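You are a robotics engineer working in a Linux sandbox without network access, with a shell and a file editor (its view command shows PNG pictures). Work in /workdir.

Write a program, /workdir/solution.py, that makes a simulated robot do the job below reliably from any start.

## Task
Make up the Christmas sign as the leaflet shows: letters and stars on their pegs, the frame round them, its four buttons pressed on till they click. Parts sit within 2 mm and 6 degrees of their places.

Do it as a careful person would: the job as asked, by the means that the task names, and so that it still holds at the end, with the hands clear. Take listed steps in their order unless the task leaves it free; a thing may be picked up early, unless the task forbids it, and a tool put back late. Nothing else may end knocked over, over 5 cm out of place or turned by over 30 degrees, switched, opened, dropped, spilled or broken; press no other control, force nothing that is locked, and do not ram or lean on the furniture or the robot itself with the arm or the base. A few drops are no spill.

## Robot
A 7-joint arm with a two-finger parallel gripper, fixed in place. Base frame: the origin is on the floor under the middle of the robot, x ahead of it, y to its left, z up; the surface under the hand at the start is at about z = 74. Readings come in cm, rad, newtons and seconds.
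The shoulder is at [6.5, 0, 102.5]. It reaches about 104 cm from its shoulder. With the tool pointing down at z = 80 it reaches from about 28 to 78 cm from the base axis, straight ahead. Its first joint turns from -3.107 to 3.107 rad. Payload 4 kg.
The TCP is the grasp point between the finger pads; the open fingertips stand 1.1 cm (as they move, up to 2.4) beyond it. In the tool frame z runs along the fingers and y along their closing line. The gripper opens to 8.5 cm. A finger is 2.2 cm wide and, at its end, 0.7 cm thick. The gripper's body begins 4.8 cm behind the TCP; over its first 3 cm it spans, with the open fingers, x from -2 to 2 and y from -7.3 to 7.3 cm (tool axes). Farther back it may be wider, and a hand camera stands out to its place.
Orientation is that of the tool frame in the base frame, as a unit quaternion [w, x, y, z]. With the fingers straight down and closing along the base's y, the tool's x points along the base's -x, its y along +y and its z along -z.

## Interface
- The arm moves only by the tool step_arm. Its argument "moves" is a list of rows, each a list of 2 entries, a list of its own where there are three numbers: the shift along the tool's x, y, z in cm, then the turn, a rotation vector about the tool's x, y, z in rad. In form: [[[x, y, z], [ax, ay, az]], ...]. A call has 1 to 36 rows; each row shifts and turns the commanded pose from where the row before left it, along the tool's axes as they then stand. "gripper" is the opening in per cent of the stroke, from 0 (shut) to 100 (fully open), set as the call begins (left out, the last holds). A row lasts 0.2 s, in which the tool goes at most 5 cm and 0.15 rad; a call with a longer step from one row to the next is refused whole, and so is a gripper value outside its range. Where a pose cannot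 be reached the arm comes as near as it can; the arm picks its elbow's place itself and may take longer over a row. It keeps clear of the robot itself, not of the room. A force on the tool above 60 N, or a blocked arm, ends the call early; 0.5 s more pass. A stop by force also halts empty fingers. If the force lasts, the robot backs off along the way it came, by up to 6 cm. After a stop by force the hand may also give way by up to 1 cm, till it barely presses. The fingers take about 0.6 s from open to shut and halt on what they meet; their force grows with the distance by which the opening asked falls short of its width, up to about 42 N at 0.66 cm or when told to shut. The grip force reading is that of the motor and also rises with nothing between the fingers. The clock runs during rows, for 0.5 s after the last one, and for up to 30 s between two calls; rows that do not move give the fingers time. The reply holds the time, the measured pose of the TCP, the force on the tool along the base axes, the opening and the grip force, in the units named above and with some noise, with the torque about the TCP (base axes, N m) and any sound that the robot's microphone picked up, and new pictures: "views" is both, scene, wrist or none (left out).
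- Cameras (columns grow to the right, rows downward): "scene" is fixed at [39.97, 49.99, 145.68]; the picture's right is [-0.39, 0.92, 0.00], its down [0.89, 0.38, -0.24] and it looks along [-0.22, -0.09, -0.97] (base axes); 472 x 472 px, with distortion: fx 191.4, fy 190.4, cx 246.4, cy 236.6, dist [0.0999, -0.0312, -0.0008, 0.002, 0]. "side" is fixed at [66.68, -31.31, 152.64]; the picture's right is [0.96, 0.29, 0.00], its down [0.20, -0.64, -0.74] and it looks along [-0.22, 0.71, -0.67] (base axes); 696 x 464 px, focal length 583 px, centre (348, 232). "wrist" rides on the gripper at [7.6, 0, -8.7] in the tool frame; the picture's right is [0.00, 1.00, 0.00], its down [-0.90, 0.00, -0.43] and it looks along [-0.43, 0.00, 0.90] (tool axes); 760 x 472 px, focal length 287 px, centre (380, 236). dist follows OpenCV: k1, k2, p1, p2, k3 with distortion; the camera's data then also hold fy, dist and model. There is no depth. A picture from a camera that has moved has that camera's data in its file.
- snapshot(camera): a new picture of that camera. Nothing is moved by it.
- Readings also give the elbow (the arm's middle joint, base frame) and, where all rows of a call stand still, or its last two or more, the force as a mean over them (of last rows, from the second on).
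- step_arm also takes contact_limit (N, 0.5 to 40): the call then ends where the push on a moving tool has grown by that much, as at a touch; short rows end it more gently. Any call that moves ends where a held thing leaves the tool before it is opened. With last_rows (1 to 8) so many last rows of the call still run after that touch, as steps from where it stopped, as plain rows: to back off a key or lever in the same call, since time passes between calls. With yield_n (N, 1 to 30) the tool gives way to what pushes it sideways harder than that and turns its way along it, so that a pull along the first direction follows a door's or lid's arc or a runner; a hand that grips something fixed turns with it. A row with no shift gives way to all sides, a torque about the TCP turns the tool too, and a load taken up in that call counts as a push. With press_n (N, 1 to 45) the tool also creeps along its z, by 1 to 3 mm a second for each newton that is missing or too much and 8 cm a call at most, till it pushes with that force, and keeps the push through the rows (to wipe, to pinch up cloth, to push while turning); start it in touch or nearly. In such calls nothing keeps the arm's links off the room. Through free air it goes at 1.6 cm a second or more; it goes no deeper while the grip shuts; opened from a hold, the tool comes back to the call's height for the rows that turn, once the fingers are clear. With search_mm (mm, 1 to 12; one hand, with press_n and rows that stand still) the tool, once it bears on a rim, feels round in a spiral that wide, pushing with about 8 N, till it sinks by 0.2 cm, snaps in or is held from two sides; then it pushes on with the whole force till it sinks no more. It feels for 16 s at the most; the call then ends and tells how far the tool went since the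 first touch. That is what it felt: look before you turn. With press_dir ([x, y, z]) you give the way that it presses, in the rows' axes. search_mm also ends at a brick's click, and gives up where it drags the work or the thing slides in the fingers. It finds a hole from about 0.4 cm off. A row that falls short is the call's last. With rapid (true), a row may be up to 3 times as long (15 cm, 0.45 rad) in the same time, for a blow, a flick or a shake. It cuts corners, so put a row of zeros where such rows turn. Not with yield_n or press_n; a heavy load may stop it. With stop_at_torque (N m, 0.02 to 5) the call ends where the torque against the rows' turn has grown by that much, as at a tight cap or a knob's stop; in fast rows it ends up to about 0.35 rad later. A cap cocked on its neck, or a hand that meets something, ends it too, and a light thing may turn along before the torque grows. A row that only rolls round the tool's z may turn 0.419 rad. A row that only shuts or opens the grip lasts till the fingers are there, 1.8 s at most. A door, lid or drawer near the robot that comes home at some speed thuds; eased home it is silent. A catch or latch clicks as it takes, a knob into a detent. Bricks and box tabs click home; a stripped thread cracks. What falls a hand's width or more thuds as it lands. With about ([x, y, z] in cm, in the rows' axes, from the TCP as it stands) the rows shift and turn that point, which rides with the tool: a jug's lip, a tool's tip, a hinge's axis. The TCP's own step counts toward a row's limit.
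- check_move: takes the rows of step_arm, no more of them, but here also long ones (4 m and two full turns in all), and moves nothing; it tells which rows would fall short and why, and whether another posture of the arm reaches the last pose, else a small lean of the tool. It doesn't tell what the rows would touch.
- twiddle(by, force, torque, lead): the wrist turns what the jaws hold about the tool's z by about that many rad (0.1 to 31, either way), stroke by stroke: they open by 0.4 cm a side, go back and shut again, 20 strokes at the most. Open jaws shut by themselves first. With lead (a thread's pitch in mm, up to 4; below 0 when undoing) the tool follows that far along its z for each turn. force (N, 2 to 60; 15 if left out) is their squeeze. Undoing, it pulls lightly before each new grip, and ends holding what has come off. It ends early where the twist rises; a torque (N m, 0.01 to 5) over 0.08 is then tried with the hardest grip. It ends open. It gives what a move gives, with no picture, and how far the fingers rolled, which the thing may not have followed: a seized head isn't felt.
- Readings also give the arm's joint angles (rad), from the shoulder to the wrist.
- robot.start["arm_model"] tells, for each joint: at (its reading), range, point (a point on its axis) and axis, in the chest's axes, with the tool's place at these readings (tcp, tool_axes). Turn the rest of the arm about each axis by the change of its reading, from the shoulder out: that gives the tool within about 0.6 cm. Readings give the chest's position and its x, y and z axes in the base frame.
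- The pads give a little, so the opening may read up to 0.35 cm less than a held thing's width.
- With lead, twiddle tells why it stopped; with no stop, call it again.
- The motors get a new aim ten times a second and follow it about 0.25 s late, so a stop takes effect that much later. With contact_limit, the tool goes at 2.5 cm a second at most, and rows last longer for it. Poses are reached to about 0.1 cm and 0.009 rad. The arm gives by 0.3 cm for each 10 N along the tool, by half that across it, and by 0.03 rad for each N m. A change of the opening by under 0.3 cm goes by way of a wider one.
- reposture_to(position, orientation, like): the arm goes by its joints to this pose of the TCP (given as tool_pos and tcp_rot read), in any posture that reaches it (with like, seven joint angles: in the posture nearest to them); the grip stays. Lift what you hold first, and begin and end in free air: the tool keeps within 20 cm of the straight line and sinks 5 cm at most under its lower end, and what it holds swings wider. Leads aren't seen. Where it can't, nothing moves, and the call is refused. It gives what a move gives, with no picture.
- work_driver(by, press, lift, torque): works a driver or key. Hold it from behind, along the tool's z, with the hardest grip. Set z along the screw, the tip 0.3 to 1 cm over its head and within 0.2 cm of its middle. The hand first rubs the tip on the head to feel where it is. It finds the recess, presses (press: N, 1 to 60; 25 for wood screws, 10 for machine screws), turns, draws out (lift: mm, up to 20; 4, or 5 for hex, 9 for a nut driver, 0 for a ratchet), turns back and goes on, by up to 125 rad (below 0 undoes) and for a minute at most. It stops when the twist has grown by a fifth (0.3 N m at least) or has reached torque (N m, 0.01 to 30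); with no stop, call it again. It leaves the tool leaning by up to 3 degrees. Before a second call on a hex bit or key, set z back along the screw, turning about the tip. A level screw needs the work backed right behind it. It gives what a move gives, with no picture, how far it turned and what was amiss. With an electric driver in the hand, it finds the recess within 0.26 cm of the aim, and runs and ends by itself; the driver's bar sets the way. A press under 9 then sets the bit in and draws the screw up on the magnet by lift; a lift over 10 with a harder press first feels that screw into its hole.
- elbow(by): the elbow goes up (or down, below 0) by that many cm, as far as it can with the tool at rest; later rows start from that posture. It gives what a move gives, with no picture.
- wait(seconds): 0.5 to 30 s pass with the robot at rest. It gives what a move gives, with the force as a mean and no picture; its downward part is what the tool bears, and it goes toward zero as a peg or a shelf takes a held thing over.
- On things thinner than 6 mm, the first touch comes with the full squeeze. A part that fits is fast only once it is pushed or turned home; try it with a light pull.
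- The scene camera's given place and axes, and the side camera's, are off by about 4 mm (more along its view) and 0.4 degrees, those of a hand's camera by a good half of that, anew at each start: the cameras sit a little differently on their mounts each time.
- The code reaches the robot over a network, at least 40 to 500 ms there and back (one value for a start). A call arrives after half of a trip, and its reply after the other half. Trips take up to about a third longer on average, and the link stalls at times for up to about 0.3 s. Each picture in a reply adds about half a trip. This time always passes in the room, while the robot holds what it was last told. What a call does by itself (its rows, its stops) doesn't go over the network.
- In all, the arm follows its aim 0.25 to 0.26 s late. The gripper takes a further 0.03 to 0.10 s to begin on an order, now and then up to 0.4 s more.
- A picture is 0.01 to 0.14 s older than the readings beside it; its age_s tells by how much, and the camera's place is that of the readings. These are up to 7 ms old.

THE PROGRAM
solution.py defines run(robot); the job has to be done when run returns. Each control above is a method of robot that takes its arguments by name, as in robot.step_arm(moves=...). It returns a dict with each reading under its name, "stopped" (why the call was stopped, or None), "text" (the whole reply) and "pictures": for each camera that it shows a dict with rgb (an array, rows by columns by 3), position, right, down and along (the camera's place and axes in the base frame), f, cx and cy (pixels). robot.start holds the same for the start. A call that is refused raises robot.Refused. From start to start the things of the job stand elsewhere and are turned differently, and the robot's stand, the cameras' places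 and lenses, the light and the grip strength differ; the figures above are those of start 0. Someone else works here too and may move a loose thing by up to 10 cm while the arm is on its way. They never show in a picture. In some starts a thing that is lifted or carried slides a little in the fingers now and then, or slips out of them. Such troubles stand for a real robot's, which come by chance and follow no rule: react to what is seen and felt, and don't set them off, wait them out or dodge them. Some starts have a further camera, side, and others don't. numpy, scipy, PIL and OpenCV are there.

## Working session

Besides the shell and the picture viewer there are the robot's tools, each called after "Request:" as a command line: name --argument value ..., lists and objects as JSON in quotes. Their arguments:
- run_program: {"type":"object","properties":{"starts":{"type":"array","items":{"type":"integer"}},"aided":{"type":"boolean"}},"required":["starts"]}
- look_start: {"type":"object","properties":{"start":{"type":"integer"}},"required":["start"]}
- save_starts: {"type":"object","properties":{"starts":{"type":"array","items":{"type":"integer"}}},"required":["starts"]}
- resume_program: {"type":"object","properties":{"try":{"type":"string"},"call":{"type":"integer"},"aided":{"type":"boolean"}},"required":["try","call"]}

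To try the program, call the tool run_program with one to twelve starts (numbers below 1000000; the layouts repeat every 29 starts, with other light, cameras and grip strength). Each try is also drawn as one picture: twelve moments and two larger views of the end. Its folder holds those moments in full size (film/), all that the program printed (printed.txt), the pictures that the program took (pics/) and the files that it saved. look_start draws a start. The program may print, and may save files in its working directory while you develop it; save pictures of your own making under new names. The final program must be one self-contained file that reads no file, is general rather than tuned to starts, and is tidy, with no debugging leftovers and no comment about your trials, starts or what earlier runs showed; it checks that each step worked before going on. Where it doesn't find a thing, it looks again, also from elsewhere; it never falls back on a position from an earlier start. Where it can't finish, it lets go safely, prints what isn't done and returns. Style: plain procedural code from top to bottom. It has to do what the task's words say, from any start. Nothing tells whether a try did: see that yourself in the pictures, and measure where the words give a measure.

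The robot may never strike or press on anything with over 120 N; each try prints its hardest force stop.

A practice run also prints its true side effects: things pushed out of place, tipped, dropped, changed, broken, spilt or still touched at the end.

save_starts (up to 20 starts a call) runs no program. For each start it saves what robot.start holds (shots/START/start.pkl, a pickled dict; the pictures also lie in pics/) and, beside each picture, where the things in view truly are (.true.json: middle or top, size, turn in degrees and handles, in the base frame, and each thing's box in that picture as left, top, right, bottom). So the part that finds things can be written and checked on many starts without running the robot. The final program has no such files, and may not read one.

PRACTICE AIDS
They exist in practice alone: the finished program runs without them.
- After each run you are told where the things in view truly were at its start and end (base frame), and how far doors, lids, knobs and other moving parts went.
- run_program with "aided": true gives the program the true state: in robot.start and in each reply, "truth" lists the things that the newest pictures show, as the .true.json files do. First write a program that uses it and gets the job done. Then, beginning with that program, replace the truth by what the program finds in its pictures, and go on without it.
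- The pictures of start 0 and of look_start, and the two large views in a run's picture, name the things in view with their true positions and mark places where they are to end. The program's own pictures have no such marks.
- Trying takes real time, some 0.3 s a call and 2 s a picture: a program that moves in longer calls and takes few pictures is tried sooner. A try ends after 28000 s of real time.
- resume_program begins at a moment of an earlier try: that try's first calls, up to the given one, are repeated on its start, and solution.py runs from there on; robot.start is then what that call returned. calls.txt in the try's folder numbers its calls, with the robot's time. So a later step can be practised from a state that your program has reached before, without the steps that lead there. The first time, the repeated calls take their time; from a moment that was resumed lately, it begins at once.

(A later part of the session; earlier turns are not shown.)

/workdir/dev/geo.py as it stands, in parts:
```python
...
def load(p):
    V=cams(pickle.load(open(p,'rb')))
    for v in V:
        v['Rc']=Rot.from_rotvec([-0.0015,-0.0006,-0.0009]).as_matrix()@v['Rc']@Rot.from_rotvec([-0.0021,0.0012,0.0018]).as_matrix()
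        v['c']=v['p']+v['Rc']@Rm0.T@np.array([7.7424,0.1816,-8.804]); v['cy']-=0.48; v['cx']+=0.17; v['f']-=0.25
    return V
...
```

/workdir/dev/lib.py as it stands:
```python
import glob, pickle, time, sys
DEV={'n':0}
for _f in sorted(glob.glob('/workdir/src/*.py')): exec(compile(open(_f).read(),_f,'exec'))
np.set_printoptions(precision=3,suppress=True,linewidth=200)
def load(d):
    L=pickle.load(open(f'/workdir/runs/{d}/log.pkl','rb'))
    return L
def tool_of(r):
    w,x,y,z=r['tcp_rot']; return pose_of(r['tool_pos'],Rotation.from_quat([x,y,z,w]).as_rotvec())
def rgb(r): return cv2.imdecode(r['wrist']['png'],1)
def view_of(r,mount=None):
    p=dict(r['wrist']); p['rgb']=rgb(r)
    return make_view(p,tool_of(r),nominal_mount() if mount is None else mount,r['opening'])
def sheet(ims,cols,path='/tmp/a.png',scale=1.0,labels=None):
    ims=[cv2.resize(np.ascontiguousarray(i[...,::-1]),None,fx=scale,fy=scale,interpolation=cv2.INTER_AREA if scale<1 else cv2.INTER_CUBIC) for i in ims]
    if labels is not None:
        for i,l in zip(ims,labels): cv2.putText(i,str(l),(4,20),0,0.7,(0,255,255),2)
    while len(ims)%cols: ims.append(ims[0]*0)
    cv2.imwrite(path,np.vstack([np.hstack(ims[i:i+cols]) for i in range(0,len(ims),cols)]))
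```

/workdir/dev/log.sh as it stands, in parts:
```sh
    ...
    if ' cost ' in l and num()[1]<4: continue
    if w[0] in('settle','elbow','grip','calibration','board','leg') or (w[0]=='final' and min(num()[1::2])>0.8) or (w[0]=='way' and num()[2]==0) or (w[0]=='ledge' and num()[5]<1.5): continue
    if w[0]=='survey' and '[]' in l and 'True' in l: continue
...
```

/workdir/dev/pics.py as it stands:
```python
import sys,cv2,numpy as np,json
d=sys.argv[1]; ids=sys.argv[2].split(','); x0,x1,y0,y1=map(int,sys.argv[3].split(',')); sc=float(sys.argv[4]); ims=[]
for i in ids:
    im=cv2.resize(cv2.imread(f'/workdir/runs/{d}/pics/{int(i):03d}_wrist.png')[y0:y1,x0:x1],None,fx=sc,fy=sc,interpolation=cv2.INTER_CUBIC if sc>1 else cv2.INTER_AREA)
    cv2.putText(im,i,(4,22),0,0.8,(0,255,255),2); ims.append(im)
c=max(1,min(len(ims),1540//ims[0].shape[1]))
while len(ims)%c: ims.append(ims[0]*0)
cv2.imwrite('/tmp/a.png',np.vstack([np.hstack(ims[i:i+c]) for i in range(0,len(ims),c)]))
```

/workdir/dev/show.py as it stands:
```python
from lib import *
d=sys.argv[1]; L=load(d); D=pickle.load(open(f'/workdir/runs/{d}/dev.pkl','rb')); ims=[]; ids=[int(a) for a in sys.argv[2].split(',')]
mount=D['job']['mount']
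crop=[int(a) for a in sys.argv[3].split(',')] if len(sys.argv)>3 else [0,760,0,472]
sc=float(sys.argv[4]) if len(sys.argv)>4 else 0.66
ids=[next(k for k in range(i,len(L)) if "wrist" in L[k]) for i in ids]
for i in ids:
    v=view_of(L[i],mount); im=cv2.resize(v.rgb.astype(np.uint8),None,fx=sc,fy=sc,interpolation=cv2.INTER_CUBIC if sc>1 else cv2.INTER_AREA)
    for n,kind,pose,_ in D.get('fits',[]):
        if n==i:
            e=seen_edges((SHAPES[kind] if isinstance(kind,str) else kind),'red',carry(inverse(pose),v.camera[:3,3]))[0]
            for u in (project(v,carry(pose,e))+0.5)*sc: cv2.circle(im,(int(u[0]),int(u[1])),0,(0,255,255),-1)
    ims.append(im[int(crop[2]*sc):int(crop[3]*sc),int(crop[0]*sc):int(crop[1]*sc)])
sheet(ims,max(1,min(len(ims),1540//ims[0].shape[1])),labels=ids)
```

Request:
run_program --starts '[42,72,49,41]'

```text
start 42: the program ran to its end; ended at 708 s after 280 calls; force stops 0; side effects: none; picture: runs/020_start42/film.png
truly, at the start (base frame, cm): gingham peg board middle [56.2, 44.6, 75.9], turned -43.0 degrees; thick red h middle [66.8, 21.0, 74.6], turned -40.0 degrees; thick red o middle [36.4, 65.3, 74.6], turned -84.0 degrees; thick green h middle [30.2, 59.7, 74.6], turned -64.0 degrees; thick green o middle [60.5, 15.4, 74.6], turned -44.0 degrees; thick white h middle [39.0, 74.2, 74.6], turned -37.0 degrees; thick white o middle [74.6, 26.9, 74.6], turned 28.0 degrees; thick star middle [32.5, 76.9, 74.6], turned -50.0 degrees; thick star middle [83.3, 38.9, 74.6], turned -14.0 degrees; long frame strip middle [42.4, 30.4, 74.6], turned -45.0 degrees; short frame strip middle [37.1, 52.6, 74.6], turned 58.0 degrees; long frame strip middle [47.5, 34.0, 74.6], turned -46.0 degrees; short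 frame strip middle [68.5, 31.4, 74.6], turned 40.0 degrees; corner button middle [20.0, 53.1, 74.7], turned -156.0 degrees; corner button middle [41.4, 26.3, 74.7], turned 52.0 degrees; corner button middle [27.6, 40.0, 74.7], turned 31.0 degrees
truly, at the end (base frame, cm): gingham peg board middle [56.3, 44.6, 75.9], turned -44.0 degrees; thick red h middle [52.6, 53.0, 76.4], turned 136.0 degrees; thick red o middle [56.2, 49.5, 76.4], turned 137.0 degrees; thick green h middle [61.3, 44.7, 76.4], turned 136.0 degrees; thick green o middle [64.9, 41.3, 76.4], turned 136.0 degrees; thick white h middle [52.0, 43.7, 76.4], turned -44.0 degrees; thick white o middle [55.6, 40.2, 76.4], turned -43.0 degrees; thick star middle [47.7, 47.8, 76.4], turned -115.0 degrees; thick star middle [60.0, 36.2, 76.4], turned 28.0 degrees; long frame strip middle [62.2, 50.8, 76.4], turned 136.0 degrees; short frame strip middle [46.8, 53.6, 76.4], turned 47.0 degrees; long frame strip middle [50.3, 38.3, 76.4], turned 136.0 degrees; short frame strip middle [65.7, 35.5, 76.4], turned 46.0 degrees; corner button middle [59.8, 29.3, 77.8], turned -160.0 degrees; corner button middle [40.9, 47.3, 77.8], turned 32.0 degrees; corner button middle [52.7, 59.8, 77.8], turned -103.0 degrees
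The sign is made up.
real 996 cpu 70

start 72: the program ran to its end; ended at 575 s after 254 calls; force stops 0; side effects: none; picture: runs/020_start72/film.png
truly, at the start (base frame, cm): gingham peg board middle [56.5, 35.9, 75.9], turned -43.0 degrees; thick red h middle [67.4, 13.9, 74.6], turned -146.0 degrees; thick red o middle [22.3, 41.3, 74.6], turned -64.0 degrees; thick green h middle [29.1, 50.9, 74.6], turned -170.0 degrees; thick green o middle [62.6, 8.8, 74.6], turned -35.0 degrees; thick white h middle [47.8, 56.0, 74.6], turned -144.0 degrees; thick white o middle [75.7, 22.9, 74.6], turned -55.0 degrees; thick star middle [39.3, 60.4, 74.6], turned 73.0 degrees; thick star middle [83.6, 25.9, 74.6], turned 170.0 degrees; long frame strip middle [43.8, 22.7, 74.6], turned -42.0 degrees; short frame strip middle [36.3, 47.9, 74.6], turned 46.0 degrees; long frame strip middle [45.8, 26.7, 74.6], turned -45.0 degrees; short frame strip middle [69.1, 24.3, 74.6], turned 45.0 degrees; corner button middle [51.7, 69.8, 74.7], turned 177.0 degrees; corner button middle [45.3, 14.7, 74.7], turned -30.0 degrees; corner button middle [44.2, 50.7, 74.7], turned 96.0 degrees
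truly, at the end (base frame, cm): gingham peg board middle [56.7, 36.1, 75.9], turned -43.0 degrees; thick red h middle [53.0, 44.6, 76.4], turned 137.0 degrees; thick red o middle [56.7, 41.1, 76.4], turned 137.0 degrees; thick green h middle [61.7, 36.3, 76.4], turned 137.0 degrees; thick green o middle [65.3, 32.9, 76.4], turned 137.0 degrees; thick white h middle [52.4, 35.2, 76.4], turned 137.0 degrees; thick white o middle [56.0, 31.8, 76.4], turned -43.0 degrees; thick star middle [47.8, 39.7, 76.4], turned 28.0 degrees; thick star middle [60.5, 27.3, 76.4], turned 172.0 degrees; long frame strip middle [50.8, 29.8, 76.4], turned -43.0 degrees; short frame strip middle [47.2, 45.1, 76.4], turned 47.0 degrees; long frame strip middle [62.6, 42.4, 76.4], turned 137.0 degrees; short frame strip middle [66.2, 27.1, 76.4], turned 47.0 degrees; corner button middle [41.3, 38.9, 77.8], turned 143.0 degrees; corner button middle [72.1, 33.4, 77.8], turned 49.0 degrees; corner button middle [53.1, 51.4, 77.8], turned -24.0 degrees
The sign is made up.
real 797 cpu 52

start 49: the program ran to its end; ended at 667 s after 260 calls; force stops 0; side effects: none; picture: runs/020_start49/film.png
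truly, at the start (base frame, cm): gingham peg board middle [53.6, 31.8, 75.9], turned 134.0 degrees; thick red h middle [61.5, 7.8, 74.6], turned -38.0 degrees; thick red o middle [25.5, 45.7, 74.6], turned 120.0 degrees; thick green h middle [35.8, 46.2, 74.6], turned -55.0 degrees; thick green o middle [53.8, 3.9, 74.6], turned 102.0 degrees; thick white h middle [46.4, 19.4, 74.6], turned 121.0 degrees; thick white o middle [67.3, 14.8, 74.6], turned -130.0 degrees; thick star middle [42.1, 53.4, 74.6], turned 45.0 degrees; thick star middle [74.4, 19.4, 74.6], turned -76.0 degrees; long frame strip middle [34.5, 16.0, 74.6], turned -40.0 degrees; short frame strip middle [36.7, 39.4, 74.6], turned 47.0 degrees; long frame strip middle [38.7, 19.7, 74.6], turned -45.0 degrees; short frame strip middle [62.0, 17.2, 74.6], turned 45.0 degrees; corner button middle [26.3, 38.6, 74.7], turned -31.0 degrees; corner button middle [37.6, 25.9, 74.7], turned -93.0 degrees; corner button middle [23.6, 29.7, 74.7], turned 74.0 degrees
truly, at the end (base frame, cm): gingham peg board middle [53.5, 31.6, 75.9], turned 135.0 degrees; thick red h middle [57.0, 23.1, 76.4], turned -45.0 degrees; thick red o middle [53.4, 26.6, 76.4], turned -45.0 degrees; thick green h middle [48.5, 31.5, 76.4], turned 135.0 degrees; thick green o middle [44.9, 35.0, 76.4], turned 135.0 degrees; thick white h middle [57.8, 32.4, 76.4], turned 135.0 degrees; thick white o middle [54.2, 35.9, 76.4], turned 135.0 degrees; thick star middle [49.9, 40.5, 76.4], turned -9.0 degrees; thick star middle [62.4, 28.1, 76.4], turned -81.0 degrees; long frame strip middle [59.6, 37.7, 76.4], turned -45.0 degrees; short frame strip middle [62.8, 22.4, 76.4], turned 45.0 degrees; long frame strip middle [47.4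, 25.5, 76.4], turned -45.0 degrees; short frame strip middle [44.2, 40.8, 76.4], turned 45.0 degrees; corner button middle [68.8, 28.4, 77.8], turned 66.0 degrees; corner button middle [38.1, 34.7, 77.8], turned -121.0 degrees; corner button middle [50.2, 46.9, 77.8], turned -44.0 degrees
The sign is made up.
real 950 cpu 54

start 41: the program ran to its end; ended at 669 s after 266 calls; force stops 0; side effects: none; picture: runs/020_start41/film.png
truly, at the start (base frame, cm): gingham peg board middle [39.0, 40.8, 75.9], turned -45.0 degrees; thick red h middle [43.8, 10.2, 74.6], turned 121.0 degrees; thick red o middle [7.2, 53.0, 74.6], turned -87.0 degrees; thick green h middle [24.6, 78.2, 74.6], turned -40.0 degrees; thick green o middle [60.5, 20.4, 74.6], turned 37.0 degrees; thick white h middle [30.1, 61.7, 74.6], turned 119.0 degrees; thick white o middle [73.3, 45.6, 74.6], turned 142.0 degrees; thick star middle [18.6, 70.4, 74.6], turned 123.0 degrees; thick star middle [55.3, 15.3, 74.6], turned -58.0 degrees; long frame strip middle [18.9, 33.4, 74.6], turned -46.0 degrees; short frame strip middle [20.1, 51.8, 74.6], turned 32.0 degrees; long frame strip middle [30.2, 29.2, 74.6], turned -45.0 degrees; short frame strip middle [54.7, 27.6, 74.6], turned 58.0 degrees; corner button middle [32.3, 19.9, 74.7], turned -13.0 degrees; corner button middle [36.1, 16.0, 74.7], turned -144.0 degrees; corner button middle [13.8, 63.6, 74.7], turned -17.0 degrees
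truly, at the end (base frame, cm): gingham peg board middle [39.2, 41.1, 75.9], turned -45.0 degrees; thick red h middle [35.7, 49.6, 76.4], turned -45.0 degrees; thick red o middle [39.2, 46.1, 76.4], turned -45.0 degrees; thick green h middle [44.2, 41.2, 76.4], turned -45.0 degrees; thick green o middle [47.7, 37.7, 76.4], turned 135.0 degrees; thick white h middle [34.9, 40.3, 76.4], turned 135.0 degrees; thick white o middle [38.4, 36.8, 76.4], turned 135.0 degrees; thick star middle [30.2, 44.7, 76.4], turned 99.0 degrees; thick star middle [42.9, 32.6, 76.4], turned -45.0 degrees; long frame strip middle [33.1, 35.0, 76.4], turned 135.0 degrees; short frame strip middle [29.8, 50.3, 76.4], turned 45.0 degrees; long frame strip middle [45.2, 47.2, 76.4], turned 135.0 degrees; short frame strip middle [48.4, 31.9, 76.4], turned 45.0 degrees; corner button middle [23.8, 44.2, 77.8], turned -26.0 degrees; corner button middle [42.4, 25.8, 77.8], turned -110.0 degrees; corner button middle [35.9, 56.4, 77.8], turned -167.0 degrees
The sign is made up.
real 955 cpu 58
```

```bash
cd /workdir; sed -i "s/w\[0\] in('settle',/w[0] in('sunk','resync','settle',/" dev/log.sh; dev/log.sh 020_start42 020_start72 020_start49 020_start41 | cut -c1-140; grep -h -e sunk -e "click '" runs/020_*/dbg.txt | tr -s ' ' | paste -sd' ' | fold -w 200
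```

```text
== 020_start42
red H t 77.4 cost 0.7 0.0 grip [1.4 0.  2.4] [ 3.14 -0.    0.  ] [ 1.1  0.9  0.   0.6 -0. 
   in hand 23 0.37 [-0.19  0.01 -0.03] [ 0.    -0.003  0.008] | free 0.96 [ 0.11 -0.01 -0.64] [-0.003 -0.207  0.005]
yellow star t 292.8 cost 2.0 0.0 grip [-0.1 -0.   2.5] [0.31 0.9  0.  ] [ 0.9  0.9 -0.   1
   stop 115 stopped in row 19: the held thing left the tool; the commanded pose is now the measured on False [ 0.4  0.7 -0.5]
yellow star: the part slipped out of the fingers
   found 118 False [58.29 34.94 75.81] 0.0 0.92
brown long strip t 364.2 cost 3.4 0.0 grip [5.7 0.  2.9] [ 0.  -0.3  0. ] [ 0.4  1.  -0.1 
   stop 138 stopped in row 10: the held thing left the tool; the commanded pose is now the measured on False [-0.4 -0.8  0.3]
brown long strip: the part slipped out of the fingers
   found 140 1.8 [49.14 35.29 74.67] 0.2 0.8
brown long strip t 390.3 cost 2.3 0.1 grip [0.  0.  3.5] [ 0. -0.  0.] [ 1.6  0.6  0.8  1.
   pregrasp 142 0.35 [0.738 0.003]
brown long strip: the fingers didn't close on the part
   found 149 False [48.77 35.34 74.01] 0.0 0.93
brown long strip t 467.2 cost 4.3 3.1 grip [-8.   0.   2.7] [ 3.14 -0.    0.  ] [0.9 1.3 0.  0.3 0.3 1.5 1.4]
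red button t 667.8 cost 0.1 0.0 grip [0.  0.  2.8] [ 1.57 -0.    0.  ] [ 1.1  0.9  0.4  1.
The sign is made up.
== 020_start72
brown long strip t 309.1 cost 1.8 0.0 grip [-5.3 -0.   2.8] [3.14 0.24 0.  ] [ 0.2  0.8 -0
   far end 0.74 1.2
red button t 504.4 cost 0.8 0.0 grip [-0.6 -0.3  3. ] [0.39 0.36 0.  ] [ 0.4  1.3 -0.5  0.
   verify 236 0.85 [ 0.   -0.02 -0.38] [-0.02  -0.     0.001]
red button t 533.2 cost 1.2 0.6 grip [0.  0.2 2.9] [-1.57  0.12  0.  ] [ 1.3  0.7  0.4  1.
The sign is made up.
== 020_start49
green H t 160.8 cost 0.7 0.0 grip [1.4 0.  2.4] [ 0. -0.  0.] [ 0.8  0.8  0.6  1.5 -0.5  1
   pregrasp 49 0.0 [0. 0.]
green H: the part isn't where it was
   found 52 False [32.78 52.94 74.03] 0.0 0.99
brown long strip t 351.2 cost 1.6 0.0 grip [-5.3 -0.   2.8] [3.14 0.24 0.  ] [ 0.7  0.9 -0
   in hand 130 0.35 [-0.   -0.01 -0.01] [-0.001  0.001 -0.001] | free 0.8 [-1.07 -0.   -0.03] [ 0.006  0.002 -0.002]
   in hand 131 0.35 [-0.    0.01 -0.  ] [0.    0.001 0.001] | free 0.89 [ 1.12  0.   -0.07] [-0.004  0.015  0.001]
brown short strip t 459.4 cost 9.8 9.6 grip [0.  0.  2.7] [ 0. -0.  0.] [ 0.2  1.  -0.3  1.1  0.3  1.1  0.2]
   drag 173 [ 2.1 -2.1  0. ] [0.  0.  3.6] [ 0.79 -0.    0.  ]
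   stop 176 stopped in row 8: the force on the tool changed by as much as was asked; the commanded pos False [-0.5 -0.3  0.3]
   dragged [-0.8, 0.9, 5.0] [ 2.17 -1.86 -0.02]
brown short strip: it lay too near other things for a grip
   found 182 False [64.03 15.25 74.03] 0.0 1.0
brown short strip t 485.4 cost 0.2 0.0 grip [0.  0.  2.7] [ 0. -0.  0.] [ 1.3  0.7  1.   1
   in hand 189 0.46 [-0.09 -0.05 -0.04] [-0.     0.004  0.002] | free 0.8 [-0.01 -0.01 -0.55] [-0.009  0.006  0.001]
   ledge [0.11 0.03 0.15] [ 0.7 -1.   4.5] 3.95
   ledge [0.08 0.12 0.03] [2.4 0.5 3.2] 3.18
red button t 615.2 cost 0.8 0.0 grip [0.  0.  2.8] [ 1.18 -0.    0.  ] [ 0.2  1.2 -0.8  0.
The sign is made up.
== 020_start41
green H t 148.6 cost 1.7 0.0 grip [-0.   1.8  2.7] [-1.57  0.24  0.  ] [ 0.7  0.9 -0.5  1.
   insert True [ 0.04 -0.01  0.27] [-1.   0.   0.2] [ 0.03  0.02 -0.03] 4.2
white O t 205.7 cost 13.1 8.9 grip [0.  0.6 2.7] [-1.57  0.36 -0.  ] [ 0.4  0.9 -0.6  1.4  0.5  1.   1.3]
   drag 65 [3. 0. 0.] [-1.4  0.2  3.8] [0.91 0.4  0.  ]
   stop 68 stopped in row 8: the force on the tool changed by as much as was asked; the commanded pos False [0.1 0.2 0.9]
   dragged [-1.2, -0.9, 4.4] [ 3.01 -0.04  0.03]
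white O: it lay too near other things for a grip
   found 73 False [75.9  45.73 73.97] 0.0 1.0
white O t 231.8 cost 8.4 4.2 grip [0.  0.6 2.7] [-1.57  0.36 -0.  ] [ 0.6  1.2  0.   0.2 -0.   1.8 -1. ]
   way 73 21 1.05 6.06
   way 78 22 4.1 14.91
   poke 82 [-0.01  0.04  0.15] [-1.4 -3.1  3.9] [-0.02  0.09  0.05]
yellow star t 318.3 cost 0.1 0.0 grip [ 0.2 -0.3  2.5] [ 0.63 -0.    0.  ] [ 1.   0.7 -0.1
   stop 122 stopped in row 4: the force on the tool changed by as much as was asked; the commanded pos False [-0.3  0.1  1.4]
   insert False [0.01 0.05 0.74] [-0.3  0.1  1.4] [-0.01  0.03 -0.03] 4.16
yellow star: the part didn't go down on its pegs
   stop 127 stopped in row 4: the force on the tool changed by as much as was asked; the commanded pos False [0.6 0.3 1.4]
   insert False [-0.04  0.06  0.73] [0.6 0.3 1.4] [ 0.03  0.03 -0.01] 4.16
yellow star: the part didn't go down on its pegs
   stop 132 stopped in row 4: the force on the tool changed by as much as was asked; the commanded pos False [0.5 0.2 0.7]
   insert False [-0.01 -0.07  0.73] [0.5 0.2 0.7] [-0.01  0.04 -0.03] 4.16
yellow star: the part didn't go down on its pegs
red button t 631.2 cost 0.3 0.0 grip [0.2 0.2 2.9] [ 0.79 -0.15  0.  ] [ 1.3  0.7  0.3  1.
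The sign is made up.
 sunk [-0.01 -0. 0.01]  click 'snap' [-0.4 -0.8 1.6]  sunk [ 0. 0.01 -0.04]  click 'snap' [2.2 0.9 2.3]  sunk [ 0. -0.01 0.03]  click 'snap' [1.4 1.4 0.9]  sunk [-0. 0. -0.03]  click 'snap' [ 0.7 0. -
0.8]  sunk [-0.02 -0.01 -0.02]  click 'snap' [-0.6 -1.5 3.6]  sunk [-0.01 -0.02 -0. ]  click 'snap' [-0.6 -0.3 3.6]  sunk [ 0.01 -0.02 0.02]  click 'snap' [ 0.8 -1.4 2.5]  sunk [-0.01 0. 0.01]  click 
'snap' [0. 0. 6.4]  sunk [-0.01 0. 0. ]  click 'snap' [-0.4 -0.6 0.8]  sunk [-0. 0.01 -0.02]  click 'snap' [-1.6 -1. 3.2]  sunk [0. 0.01 0.01]  click 'snap' [ 1. -0.6 0.6]  sunk [-0.01 -0.01 -0.06]  c
lick 'snap' [-1.5 -0.9 4.8]  sunk [-0.01 -0. -0.01]  click 'snap' [-1.9 -0.4 1.4]  sunk [0. 0.01 0. ]  click 'snap' [1. 2.2 3.5]  sunk [ 0.01 -0.01 -0.07]  click 'snap' [ 0. -0.6 2. ]  sunk [-0. -0. 0
.1]  click 'snap' [0.6 0.9 2.4]
```

```bash
cd /workdir/dev; python3 show.py 020_start49 130,131 200,560,0,360 2; cp /tmp/a.png /tmp/b.png; awk '/yellow star t 318/{p=1} p' ../runs/020_start41/dbg.txt | grep -v -e elbow | cut -c1-130 | head -48; python3 show.py 020_start41 118,124,129,134 260,500,120,360 1.6
```

```text
yellow star t 318.3 cost 0.1 0.0 grip [ 0.2 -0.3  2.5] [ 0.63 -0.    0.  ] [ 1.   0.7 -0.1  1.6  0.1  0.8 -0.6]
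   pregrasp 111 0.95 [0.098 0.003]
   settle 0.086 -0.0
   grip 4.16 4.18 28.7 [ 0.2 -0.   0.2] [0.092 0.003]
   in hand 116 0.78 [-0.03 -0.03 -0.01] [ 0.    -0.001  0.007] | free 0.87 [-0.2  -0.1  -0.23] [0.006 0.017 0.003]
   board fit 181 182 marks 5 5
   board off [-0.043 -0.021 -0.002] [ 0.      0.0006 -0.0013]
   settle 0.061 -0.05
   settle 0.057 0.08
   settle 0.116 0.07
   settle 0.044 -0.04
   poke 121 [-0.01  0.04  0.1 ] [-0.5 -0.4  2.2] [-0.05  0.03  0.01]
   stop 122 stopped in row 4: the force on the tool changed by as much as was asked; the commanded pos False [-0.3  0.1  1.4]
   insert False [0.01 0.05 0.74] [-0.3  0.1  1.4] [-0.01  0.03 -0.03] 4.16
yellow star: the part didn't go down on its pegs
   in hand 124 0.79 [-0.01 -0.    0.01] [-0.001  0.002 -0.002] | free 0.82 [-0.03 -0.01 -0.  ] [-0.003  0.011 -0.003]
   board fit 186 187 marks 6 6
   board off [ 0.028 -0.032  0.003] [-0.0004  0.0003  0.0014]
   settle 0.032 0.05
   poke 126 [-0.03  0.06  0.08] [-0.  -0.5  1.8] [0.   0.   0.03]
   stop 127 stopped in row 4: the force on the tool changed by as much as was asked; the commanded pos False [0.6 0.3 1.4]
   insert False [-0.04  0.06  0.73] [0.6 0.3 1.4] [ 0.03  0.03 -0.01] 4.16
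yellow star: the part didn't go down on its pegs
   in hand 129 0.8 [-0.   -0.    0.01] [-0.001  0.003  0.003] | free 0.8 [-0.01 -0.01  0.01] [-0.006  0.019 -0.001]
   board fit 186 188 marks 6 6
   board off [ 0.005  0.016 -0.004] [-0.0004  0.0004  0.0001]
   settle 0.05 0.02
   poke 131 [-0.02 -0.06  0.08] [-0.4  0.3  2.8] [-0.01  0.05  0.  ]
   stop 132 stopped in row 4: the force on the tool changed by as much as was asked; the commanded pos False [0.5 0.2 0.7]
   insert False [-0.01 -0.07  0.73] [0.5 0.2 0.7] [-0.01  0.04 -0.03] 4.16
yellow star: the part didn't go down on its pegs
   in hand 134 0.84 [-0.   -0.    0.01] [-0.002  0.003 -0.   ] | free 0.82 [-0.01 -0.    0.03] [-0.008  0.018 -0.004]
   board fit 186 187 marks 6 6
   board off [-0.003  0.     0.001] [ 0.0005 -0.0002 -0.0001]
   settle 0.069 0.1
   settle 0.071 -0.0
   settle 0.049 -0.0
   poke 138 [ 0.01 -0.08 -0.08] [-0.5 -1.1  0.4] [-0.05  0.03 -0.01]
   insert True [ 0.05  0.06 -0.01] [ 0.6 -2.5  0.5] [-0.03  0.01  0.01] 4.16
   verify 141 0.97 [-0.07  0.06 -0.16] [-0.021  0.    -0.001]
brown long strip t 372.6 cost 1.6 0.0 grip [6.8 0.  2.8] [ 0.   -0.15  0.  ] [ 0.6  0.7 -0.2  1.7  0.2  0.8  0.2]
   pregrasp 142 0.93 [0.035 0.001]
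   settle 0.045 -0.01
   grip 1.8 1.8 29.2 [-0.1 -0.1  0.4] [0.09  0.009]
   in hand 148 0.87 [-0.   -0.01 -0.03] [-0.001  0.001  0.001] | free 0.88 [-0.01 -0.01 -0.08] [-0.001  0.001  0.001]
   board fit 168 171 marks 5 5
   board off [-0.072  0.138 -0.014] [ 0.0006 -0.0006  0.0051]
   in hand 149 0.91 [-0.   -0.   -0.01] [-0.     0.001  0.   ] | free 0.92 [-0.01  0.   -0.04] [0.001 0.001 0.   ]
```

View /tmp/b.png

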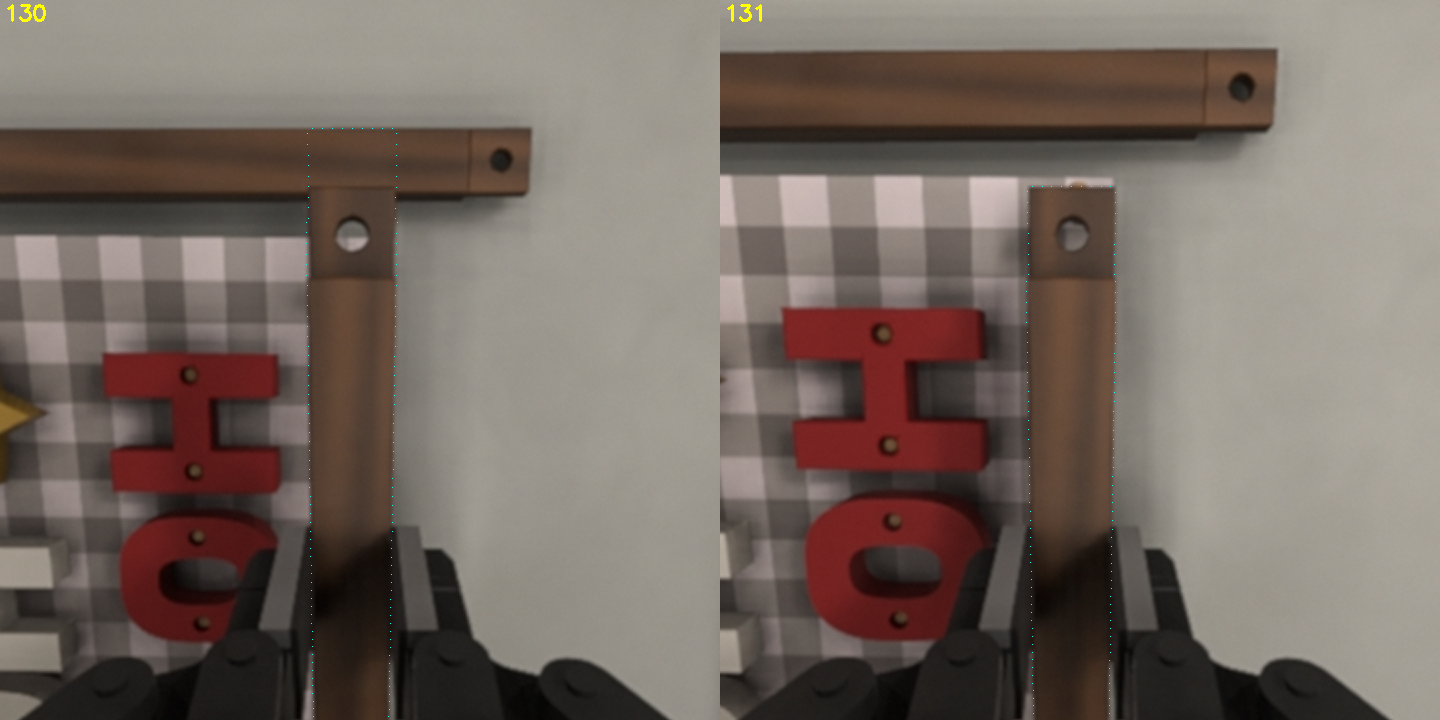

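View /tmp/a.png

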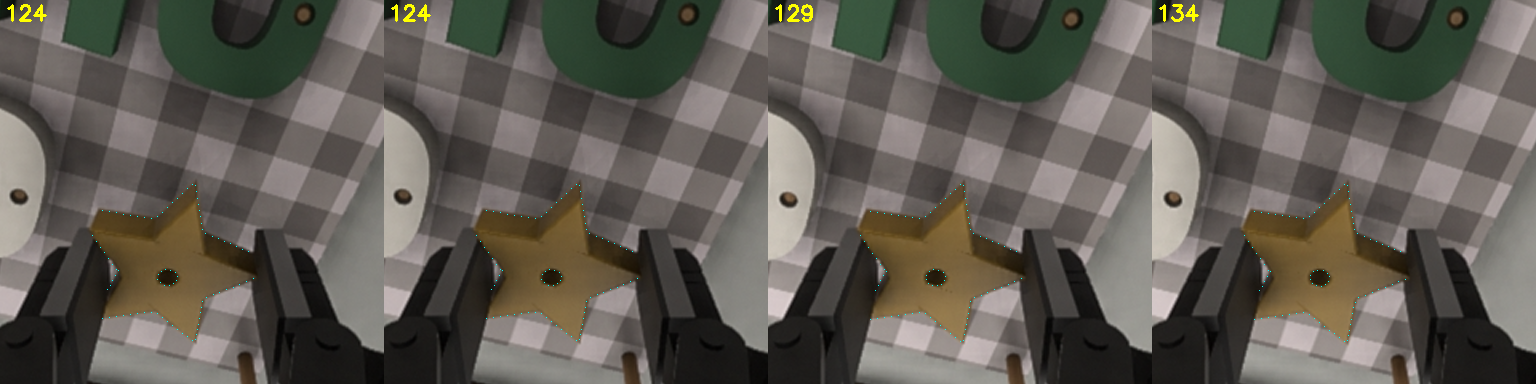

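```bash
cd /workdir/dev; cat > t26.py <<'E'
import re,glob,numpy as np,sys
tot={}
for f in sorted(glob.glob('/workdir/runs/01[3-9]_*/dbg.txt')+glob.glob('/workdir/runs/02*/dbg.txt')):
    kind=None; lines=open(f).read().split('\n')
    for k,l in enumerate(lines):
        w=l.split(); num=lambda s:[float(x) for x in re.findall(r'-?\d+\.\d*(?:e-?\d+)?',s)]
        if ' cost ' in l: kind=w[1]; ang=num(l.split('grip')[1])[3:5]; touched=False; tot[kind]=tot.get(kind,0)+1
        if w[:1]==['poke']: touched=True
        if w[:2]==['in','hand'] and kind!='button' and not touched:
            n=num(l)
            if len(n)!=14: continue
            dif=np.linalg.norm(np.subtract(n[8:11],n[1:4]))
            if dif>0.15 and n[7]>n[0]+(-0.03 if dif>0.25 else 0.1):
                c,s=np.cos(ang[0]),np.sin(ang[0]); x,y,z=n[8:11]; al=c*x+s*y; a=0.6-ang[1]
                out=''
                for m in lines[k+1:k+40]:
                    if ' cost ' in m: break
                    if m and m[0]!=' ': out+=m.split(':')[-1][:22]+';'
                    if m.split()[:1]==['insert'] and not out: out+='ins %.2f;'%num(m)[2]
                    if m.split()[:1]==['verify']: out+=' vz %.2f'%num(m)[3]; break
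                print(f[14:17],f[23:25],kind[:5],w[2],'t',ang[1],'m',n[0],n[7],'con %.2f'%(c*n[1]+s*n[2]),'al %.2f z %.2f'%(al,z),'perp %.2f sight %.2f'%(al*np.cos(a)-z*np.sin(a),al*np.sin(a)+z*np.cos(a)),'sw %.2f'%np.hypot(*n[11:13]),out[:60])
print(tot)
E
python3 t26.py; cat ../runs/018_start49/printed.txt; grep -h -v '^ ' ../runs/01[3-9]*/dbg.txt ../runs/01[78]*/printed.txt | grep -v -e ' cost ' -e survey | sort | uniq -c | sort -rn | head -40
```

```text
013 14 short 298 t -0.15 m 0.68 0.71 con -0.02 al 0.89 z -0.06 perp 0.69 sight 0.56 sw 0.00  the strip's far end m; the strip's far end m; the strip's n
013 16 O 103 t -0.0 m 0.3 0.82 con -0.31 al -0.11 z 0.43 perp -0.33 sight 0.29 sw 0.01 ins 0.88; the part didn't go do; the part missed its p; the 
014 21 O 74 t -0.0 m 0.55 0.96 con -0.26 al -0.10 z 0.35 perp -0.28 sight 0.23 sw 0.02 ins 0.12; vz -0.08
014 22 O 61 t -0.0 m 0.73 0.96 con -0.22 al -0.11 z 0.26 perp -0.24 sight 0.15 sw 0.01 ins 0.08; vz -0.11
014 22 star 126 t 0.48 m 0.35 0.81 con -0.05 al -0.22 z -0.16 perp -0.20 sight -0.18 sw 0.13 ins -0.09; vz -0.15
014 22 short 184 t -0.0 m 0.61 0.68 con -0.00 al -1.78 z -0.46 perp -1.21 sight -1.38 sw 0.06 ins -0.01; vz -0.02
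014 22 short 185 t -0.0 m 0.61 0.61 con 0.00 al -0.58 z -0.13 perp -0.41 sight -0.43 sw 0.02 ins -0.01; vz -0.02
014 22 short 215 t -0.0 m 0.75 0.78 con 0.01 al -1.09 z -0.32 perp -0.72 sight -0.88 sw 0.03 ins -0.02; vz -0.01
014 22 short 216 t -0.0 m 0.75 0.77 con 0.00 al -0.92 z -0.26 perp -0.61 sight -0.73 sw 0.03 ins -0.02; vz -0.01
014 23 O 113 t -0.0 m 0.47 0.78 con -0.28 al -0.07 z 0.39 perp -0.28 sight 0.28 sw 0.02  the part missed its p; vz -0.03
014 24 H 49 t -0.0 m 0.45 0.84 con 0.05 al -0.05 z -0.20 perp 0.07 sight -0.19 sw 0.09 ins -0.00; vz -0.05
014 25 O 119 t -0.0 m 0.53 0.92 con -0.30 al -0.12 z 0.38 perp -0.31 sight 0.25 sw 0.02 ins 0.13; vz -0.13
014 26 H 38 t -0.0 m 0.24 1.0 con 0.20 al -0.10 z -0.88 perp 0.41 sight -0.78 sw 0.16 ins -0.06; vz -0.07
014 26 O 92 t -0.0 m 0.77 0.93 con -0.33 al -0.20 z 0.28 perp -0.32 sight 0.12 sw 0.01 ins 0.12; vz -0.07
014 27 H 26 t -0.0 m 0.17 0.9 con 0.39 al -0.13 z -1.35 perp 0.65 sight -1.19 sw 0.28 ins 0.00; vz -0.04
014 27 O 39 t -0.0 m 0.77 0.98 con -0.17 al -0.05 z 0.29 perp -0.21 sight 0.21 sw 0.01 ins -0.07; vz -0.11
014 27 O 75 t 0.12 m 0.64 0.96 con -0.32 al -0.17 z 0.36 perp -0.32 sight 0.24 sw 0.00 ins 0.07; vz -0.10
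014 27 O 100 t -0.0 m 0.62 0.62 con -0.28 al -0.10 z 0.37 perp -0.29 sight 0.25 sw 0.01 ins 0.65; the part didn't go do; the part didn't go do; the 
015 21 short 217 t -0.0 m 0.78 0.8 con 0.00 al -0.85 z -0.23 perp -0.57 sight -0.67 sw 0.04  the strip's near end ; the strip's far end m;
015 21 short 218 t -0.0 m 0.68 0.7 con 0.01 al -0.91 z -0.19 perp -0.64 sight -0.67 sw 0.04  the strip's near end ; the strip's far end m; the strip's f
015 21 short 219 t -0.0 m 0.69 0.73 con 0.00 al 0.65 z 0.10 perp 0.48 sight 0.45 sw 0.02  the strip's near end ; the strip's far end m; the strip's f
015 26 short 267 t -0.0 m 0.78 0.86 con -0.02 al 0.03 z -0.36 perp 0.23 sight -0.28 sw 0.01 ins 0.00; vz 0.06
015 27 O 37 t -0.0 m 0.36 0.94 con -0.36 al -0.13 z 0.42 perp -0.34 sight 0.27 sw 0.01 ins 0.20; vz -0.11
015 27 long 179 t -0.0 m 0.89 0.9 con 0.01 al 0.03 z -0.36 perp 0.23 sight -0.28 sw 0.05 ins 0.02; vz 0.01
016 26 H 1270 t -0.0 m 0.34 0.95 con 0.38 al -0.19 z -1.25 perp 0.55 sight -1.14 sw 0.35  the hand met somethin;GAVE UP The red H coul; the hand met 
016 26 long 1710 t 0.24 m 0.72 0.79 con -0.01 al 0.08 z 0.69 perp -0.17 sight 0.67 sw 0.07  no such part is in si;
019 42 O 35 t -0.0 m 0.66 0.77 con -0.03 al -0.12 z -0.18 perp 0.00 sight -0.22 sw 0.02 ins -0.06; vz -0.17
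020 41 star 116 t -0.0 m 0.78 0.87 con -0.04 al -0.22 z -0.23 perp -0.05 sight -0.31 sw 0.02 ins 0.74; the part didn't go do; the part didn't go do; the 
020 42 H 23 t -0.0 m 0.37 0.96 con 0.19 al -0.11 z -0.64 perp 0.27 sight -0.59 sw 0.21 ins 0.03; vz -0.11
020 49 long 130 t 0.24 m 0.35 0.8 con -0.00 al 1.07 z -0.03 perp 1.01 sight 0.35 sw 0.01 ins 0.07; vz -0.02
020 49 long 131 t 0.24 m 0.35 0.89 con 0.00 al -1.12 z -0.07 perp -1.02 sight -0.46 sw 0.02 ins 0.07; vz -0.02
020 49 short 189 t -0.0 m 0.46 0.8 con -0.09 al -0.01 z -0.55 perp 0.30 sight -0.46 sw 0.01 ins -0.01; vz 0.02
{'H': 113, 'O': 97, 'star': 70, 'long': 136, 'short': 100, 'button': 293}
brown short strip: the part isn't where it was
brown short strip: the part didn't go down on its pegs
brown short strip: the strip's far end missed its post
brown short strip: the strip's far end missed its post
brown short strip: the strip's far end missed its post
brown short strip: the strip's far end missed its post
brown short strip: it lay too near other things for a grip
brown short strip: the strip's far end missed its post
The sign is made up.
     51 red button: the hand met something
     47 brown long strip: a finger met something beside the part
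     28 The sign is made up.
     27 brown short strip: the strip's near end missed its post
     25 red button: it lay too near other things for a grip
     24 red button: the part lies otherwise than it seemed
     20 brown short strip: the strip's far end missed its post
     20 brown short strip: a finger met something beside the part
     19 red button: the part slipped out of the fingers
     17 red button: the part isn't where it was
     17 red button: the fingers didn't close on the part
     15 brown long strip: the part slipped out of the fingers
     14 red button: the part missed its pegs
     14 red H: the part missed its pegs
     11 brown short strip: the part slipped out of the fingers
     10 red button: the part doesn't sit in its place
      8 white O: the part didn't go down on its pegs
      8 red O: the part missed its pegs
      8 red H: the part slipped out of the fingers
      6 yellow star: the part slipped out of the fingers
      6 white O: the part missed its pegs
      6 red button: no such part is in sight and within reach
      6 red button: dropped on purpose
      6 red button: a finger met something beside the part
      6 brown short strip: the part didn't go down on its pegs
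      6 brown long strip: the strip's near end missed its post
      6 brown long strip: the strip's far end missed its post
      5 red button: the part didn't go down on its pegs
      5 red H: the part didn't go down on its pegs
      5 brown long strip: the part isn't where it was
      4 yellow star: the part isn't where it was
      4 red H: a finger met something beside the part
      4 green H: the part slipped out of the fingers
      4 brown short strip: no such part is in sight and within reach
      4 brown long strip: dropped on purpose
      4 GAVE UP The red button could not be mounted.
      3 white H: the part slipped out of the fingers
      3 red O: the part slipped out of the fingers
      3 red O: the hand met something
      3 red H: the part isn't where it was
```

```bash
cd /workdir; python3 - <<'E'
import json,glob
for f in sorted(glob.glob('runs/018_start49/pics/*_wrist.json')):
    i=int(f.split('/')[-1][:3])
    if 150<i<260: p=json.load(open(f))['position']; print(i,[round(x) for x in p],end='; ')
E
```

```text
151 [57, 39, 90]; 152 [46, 12, 90]; 160 [55, 18, 94]; 161 [54, 19, 92]; 162 [55, 18, 92]; 171 [55, 18, 92]; 172 [46, 6, 89]; 178 [71, 27, 92]; 179 [71, 26, 90]; 188 [71, 26, 90]; 189 [43, 46, 89]; 191 [29, 40, 105]; 192 [39, 32, 105]; 195 [49, 52, 89]; 200 [71, 31, 91]; 201 [71, 30, 90]; 220 [70, 30, 91]; 221 [71, 30, 91]; 225 [71, 30, 92]; 226 [70, 30, 91]; 231 [70, 30, 92]; 232 [70, 30, 91]; 236 [70, 30, 92]; 237 [70, 30, 91]; 241 [70, 30, 92]; 242 [70, 30, 91]; 259 [70, 29, 91]; 
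```

```bash
cd /workdir; python3 dev/pics.py 018_start49 195,200,201,220,221,225,237,242 260,500,60,340 1.6
```

```text
(no output)
```

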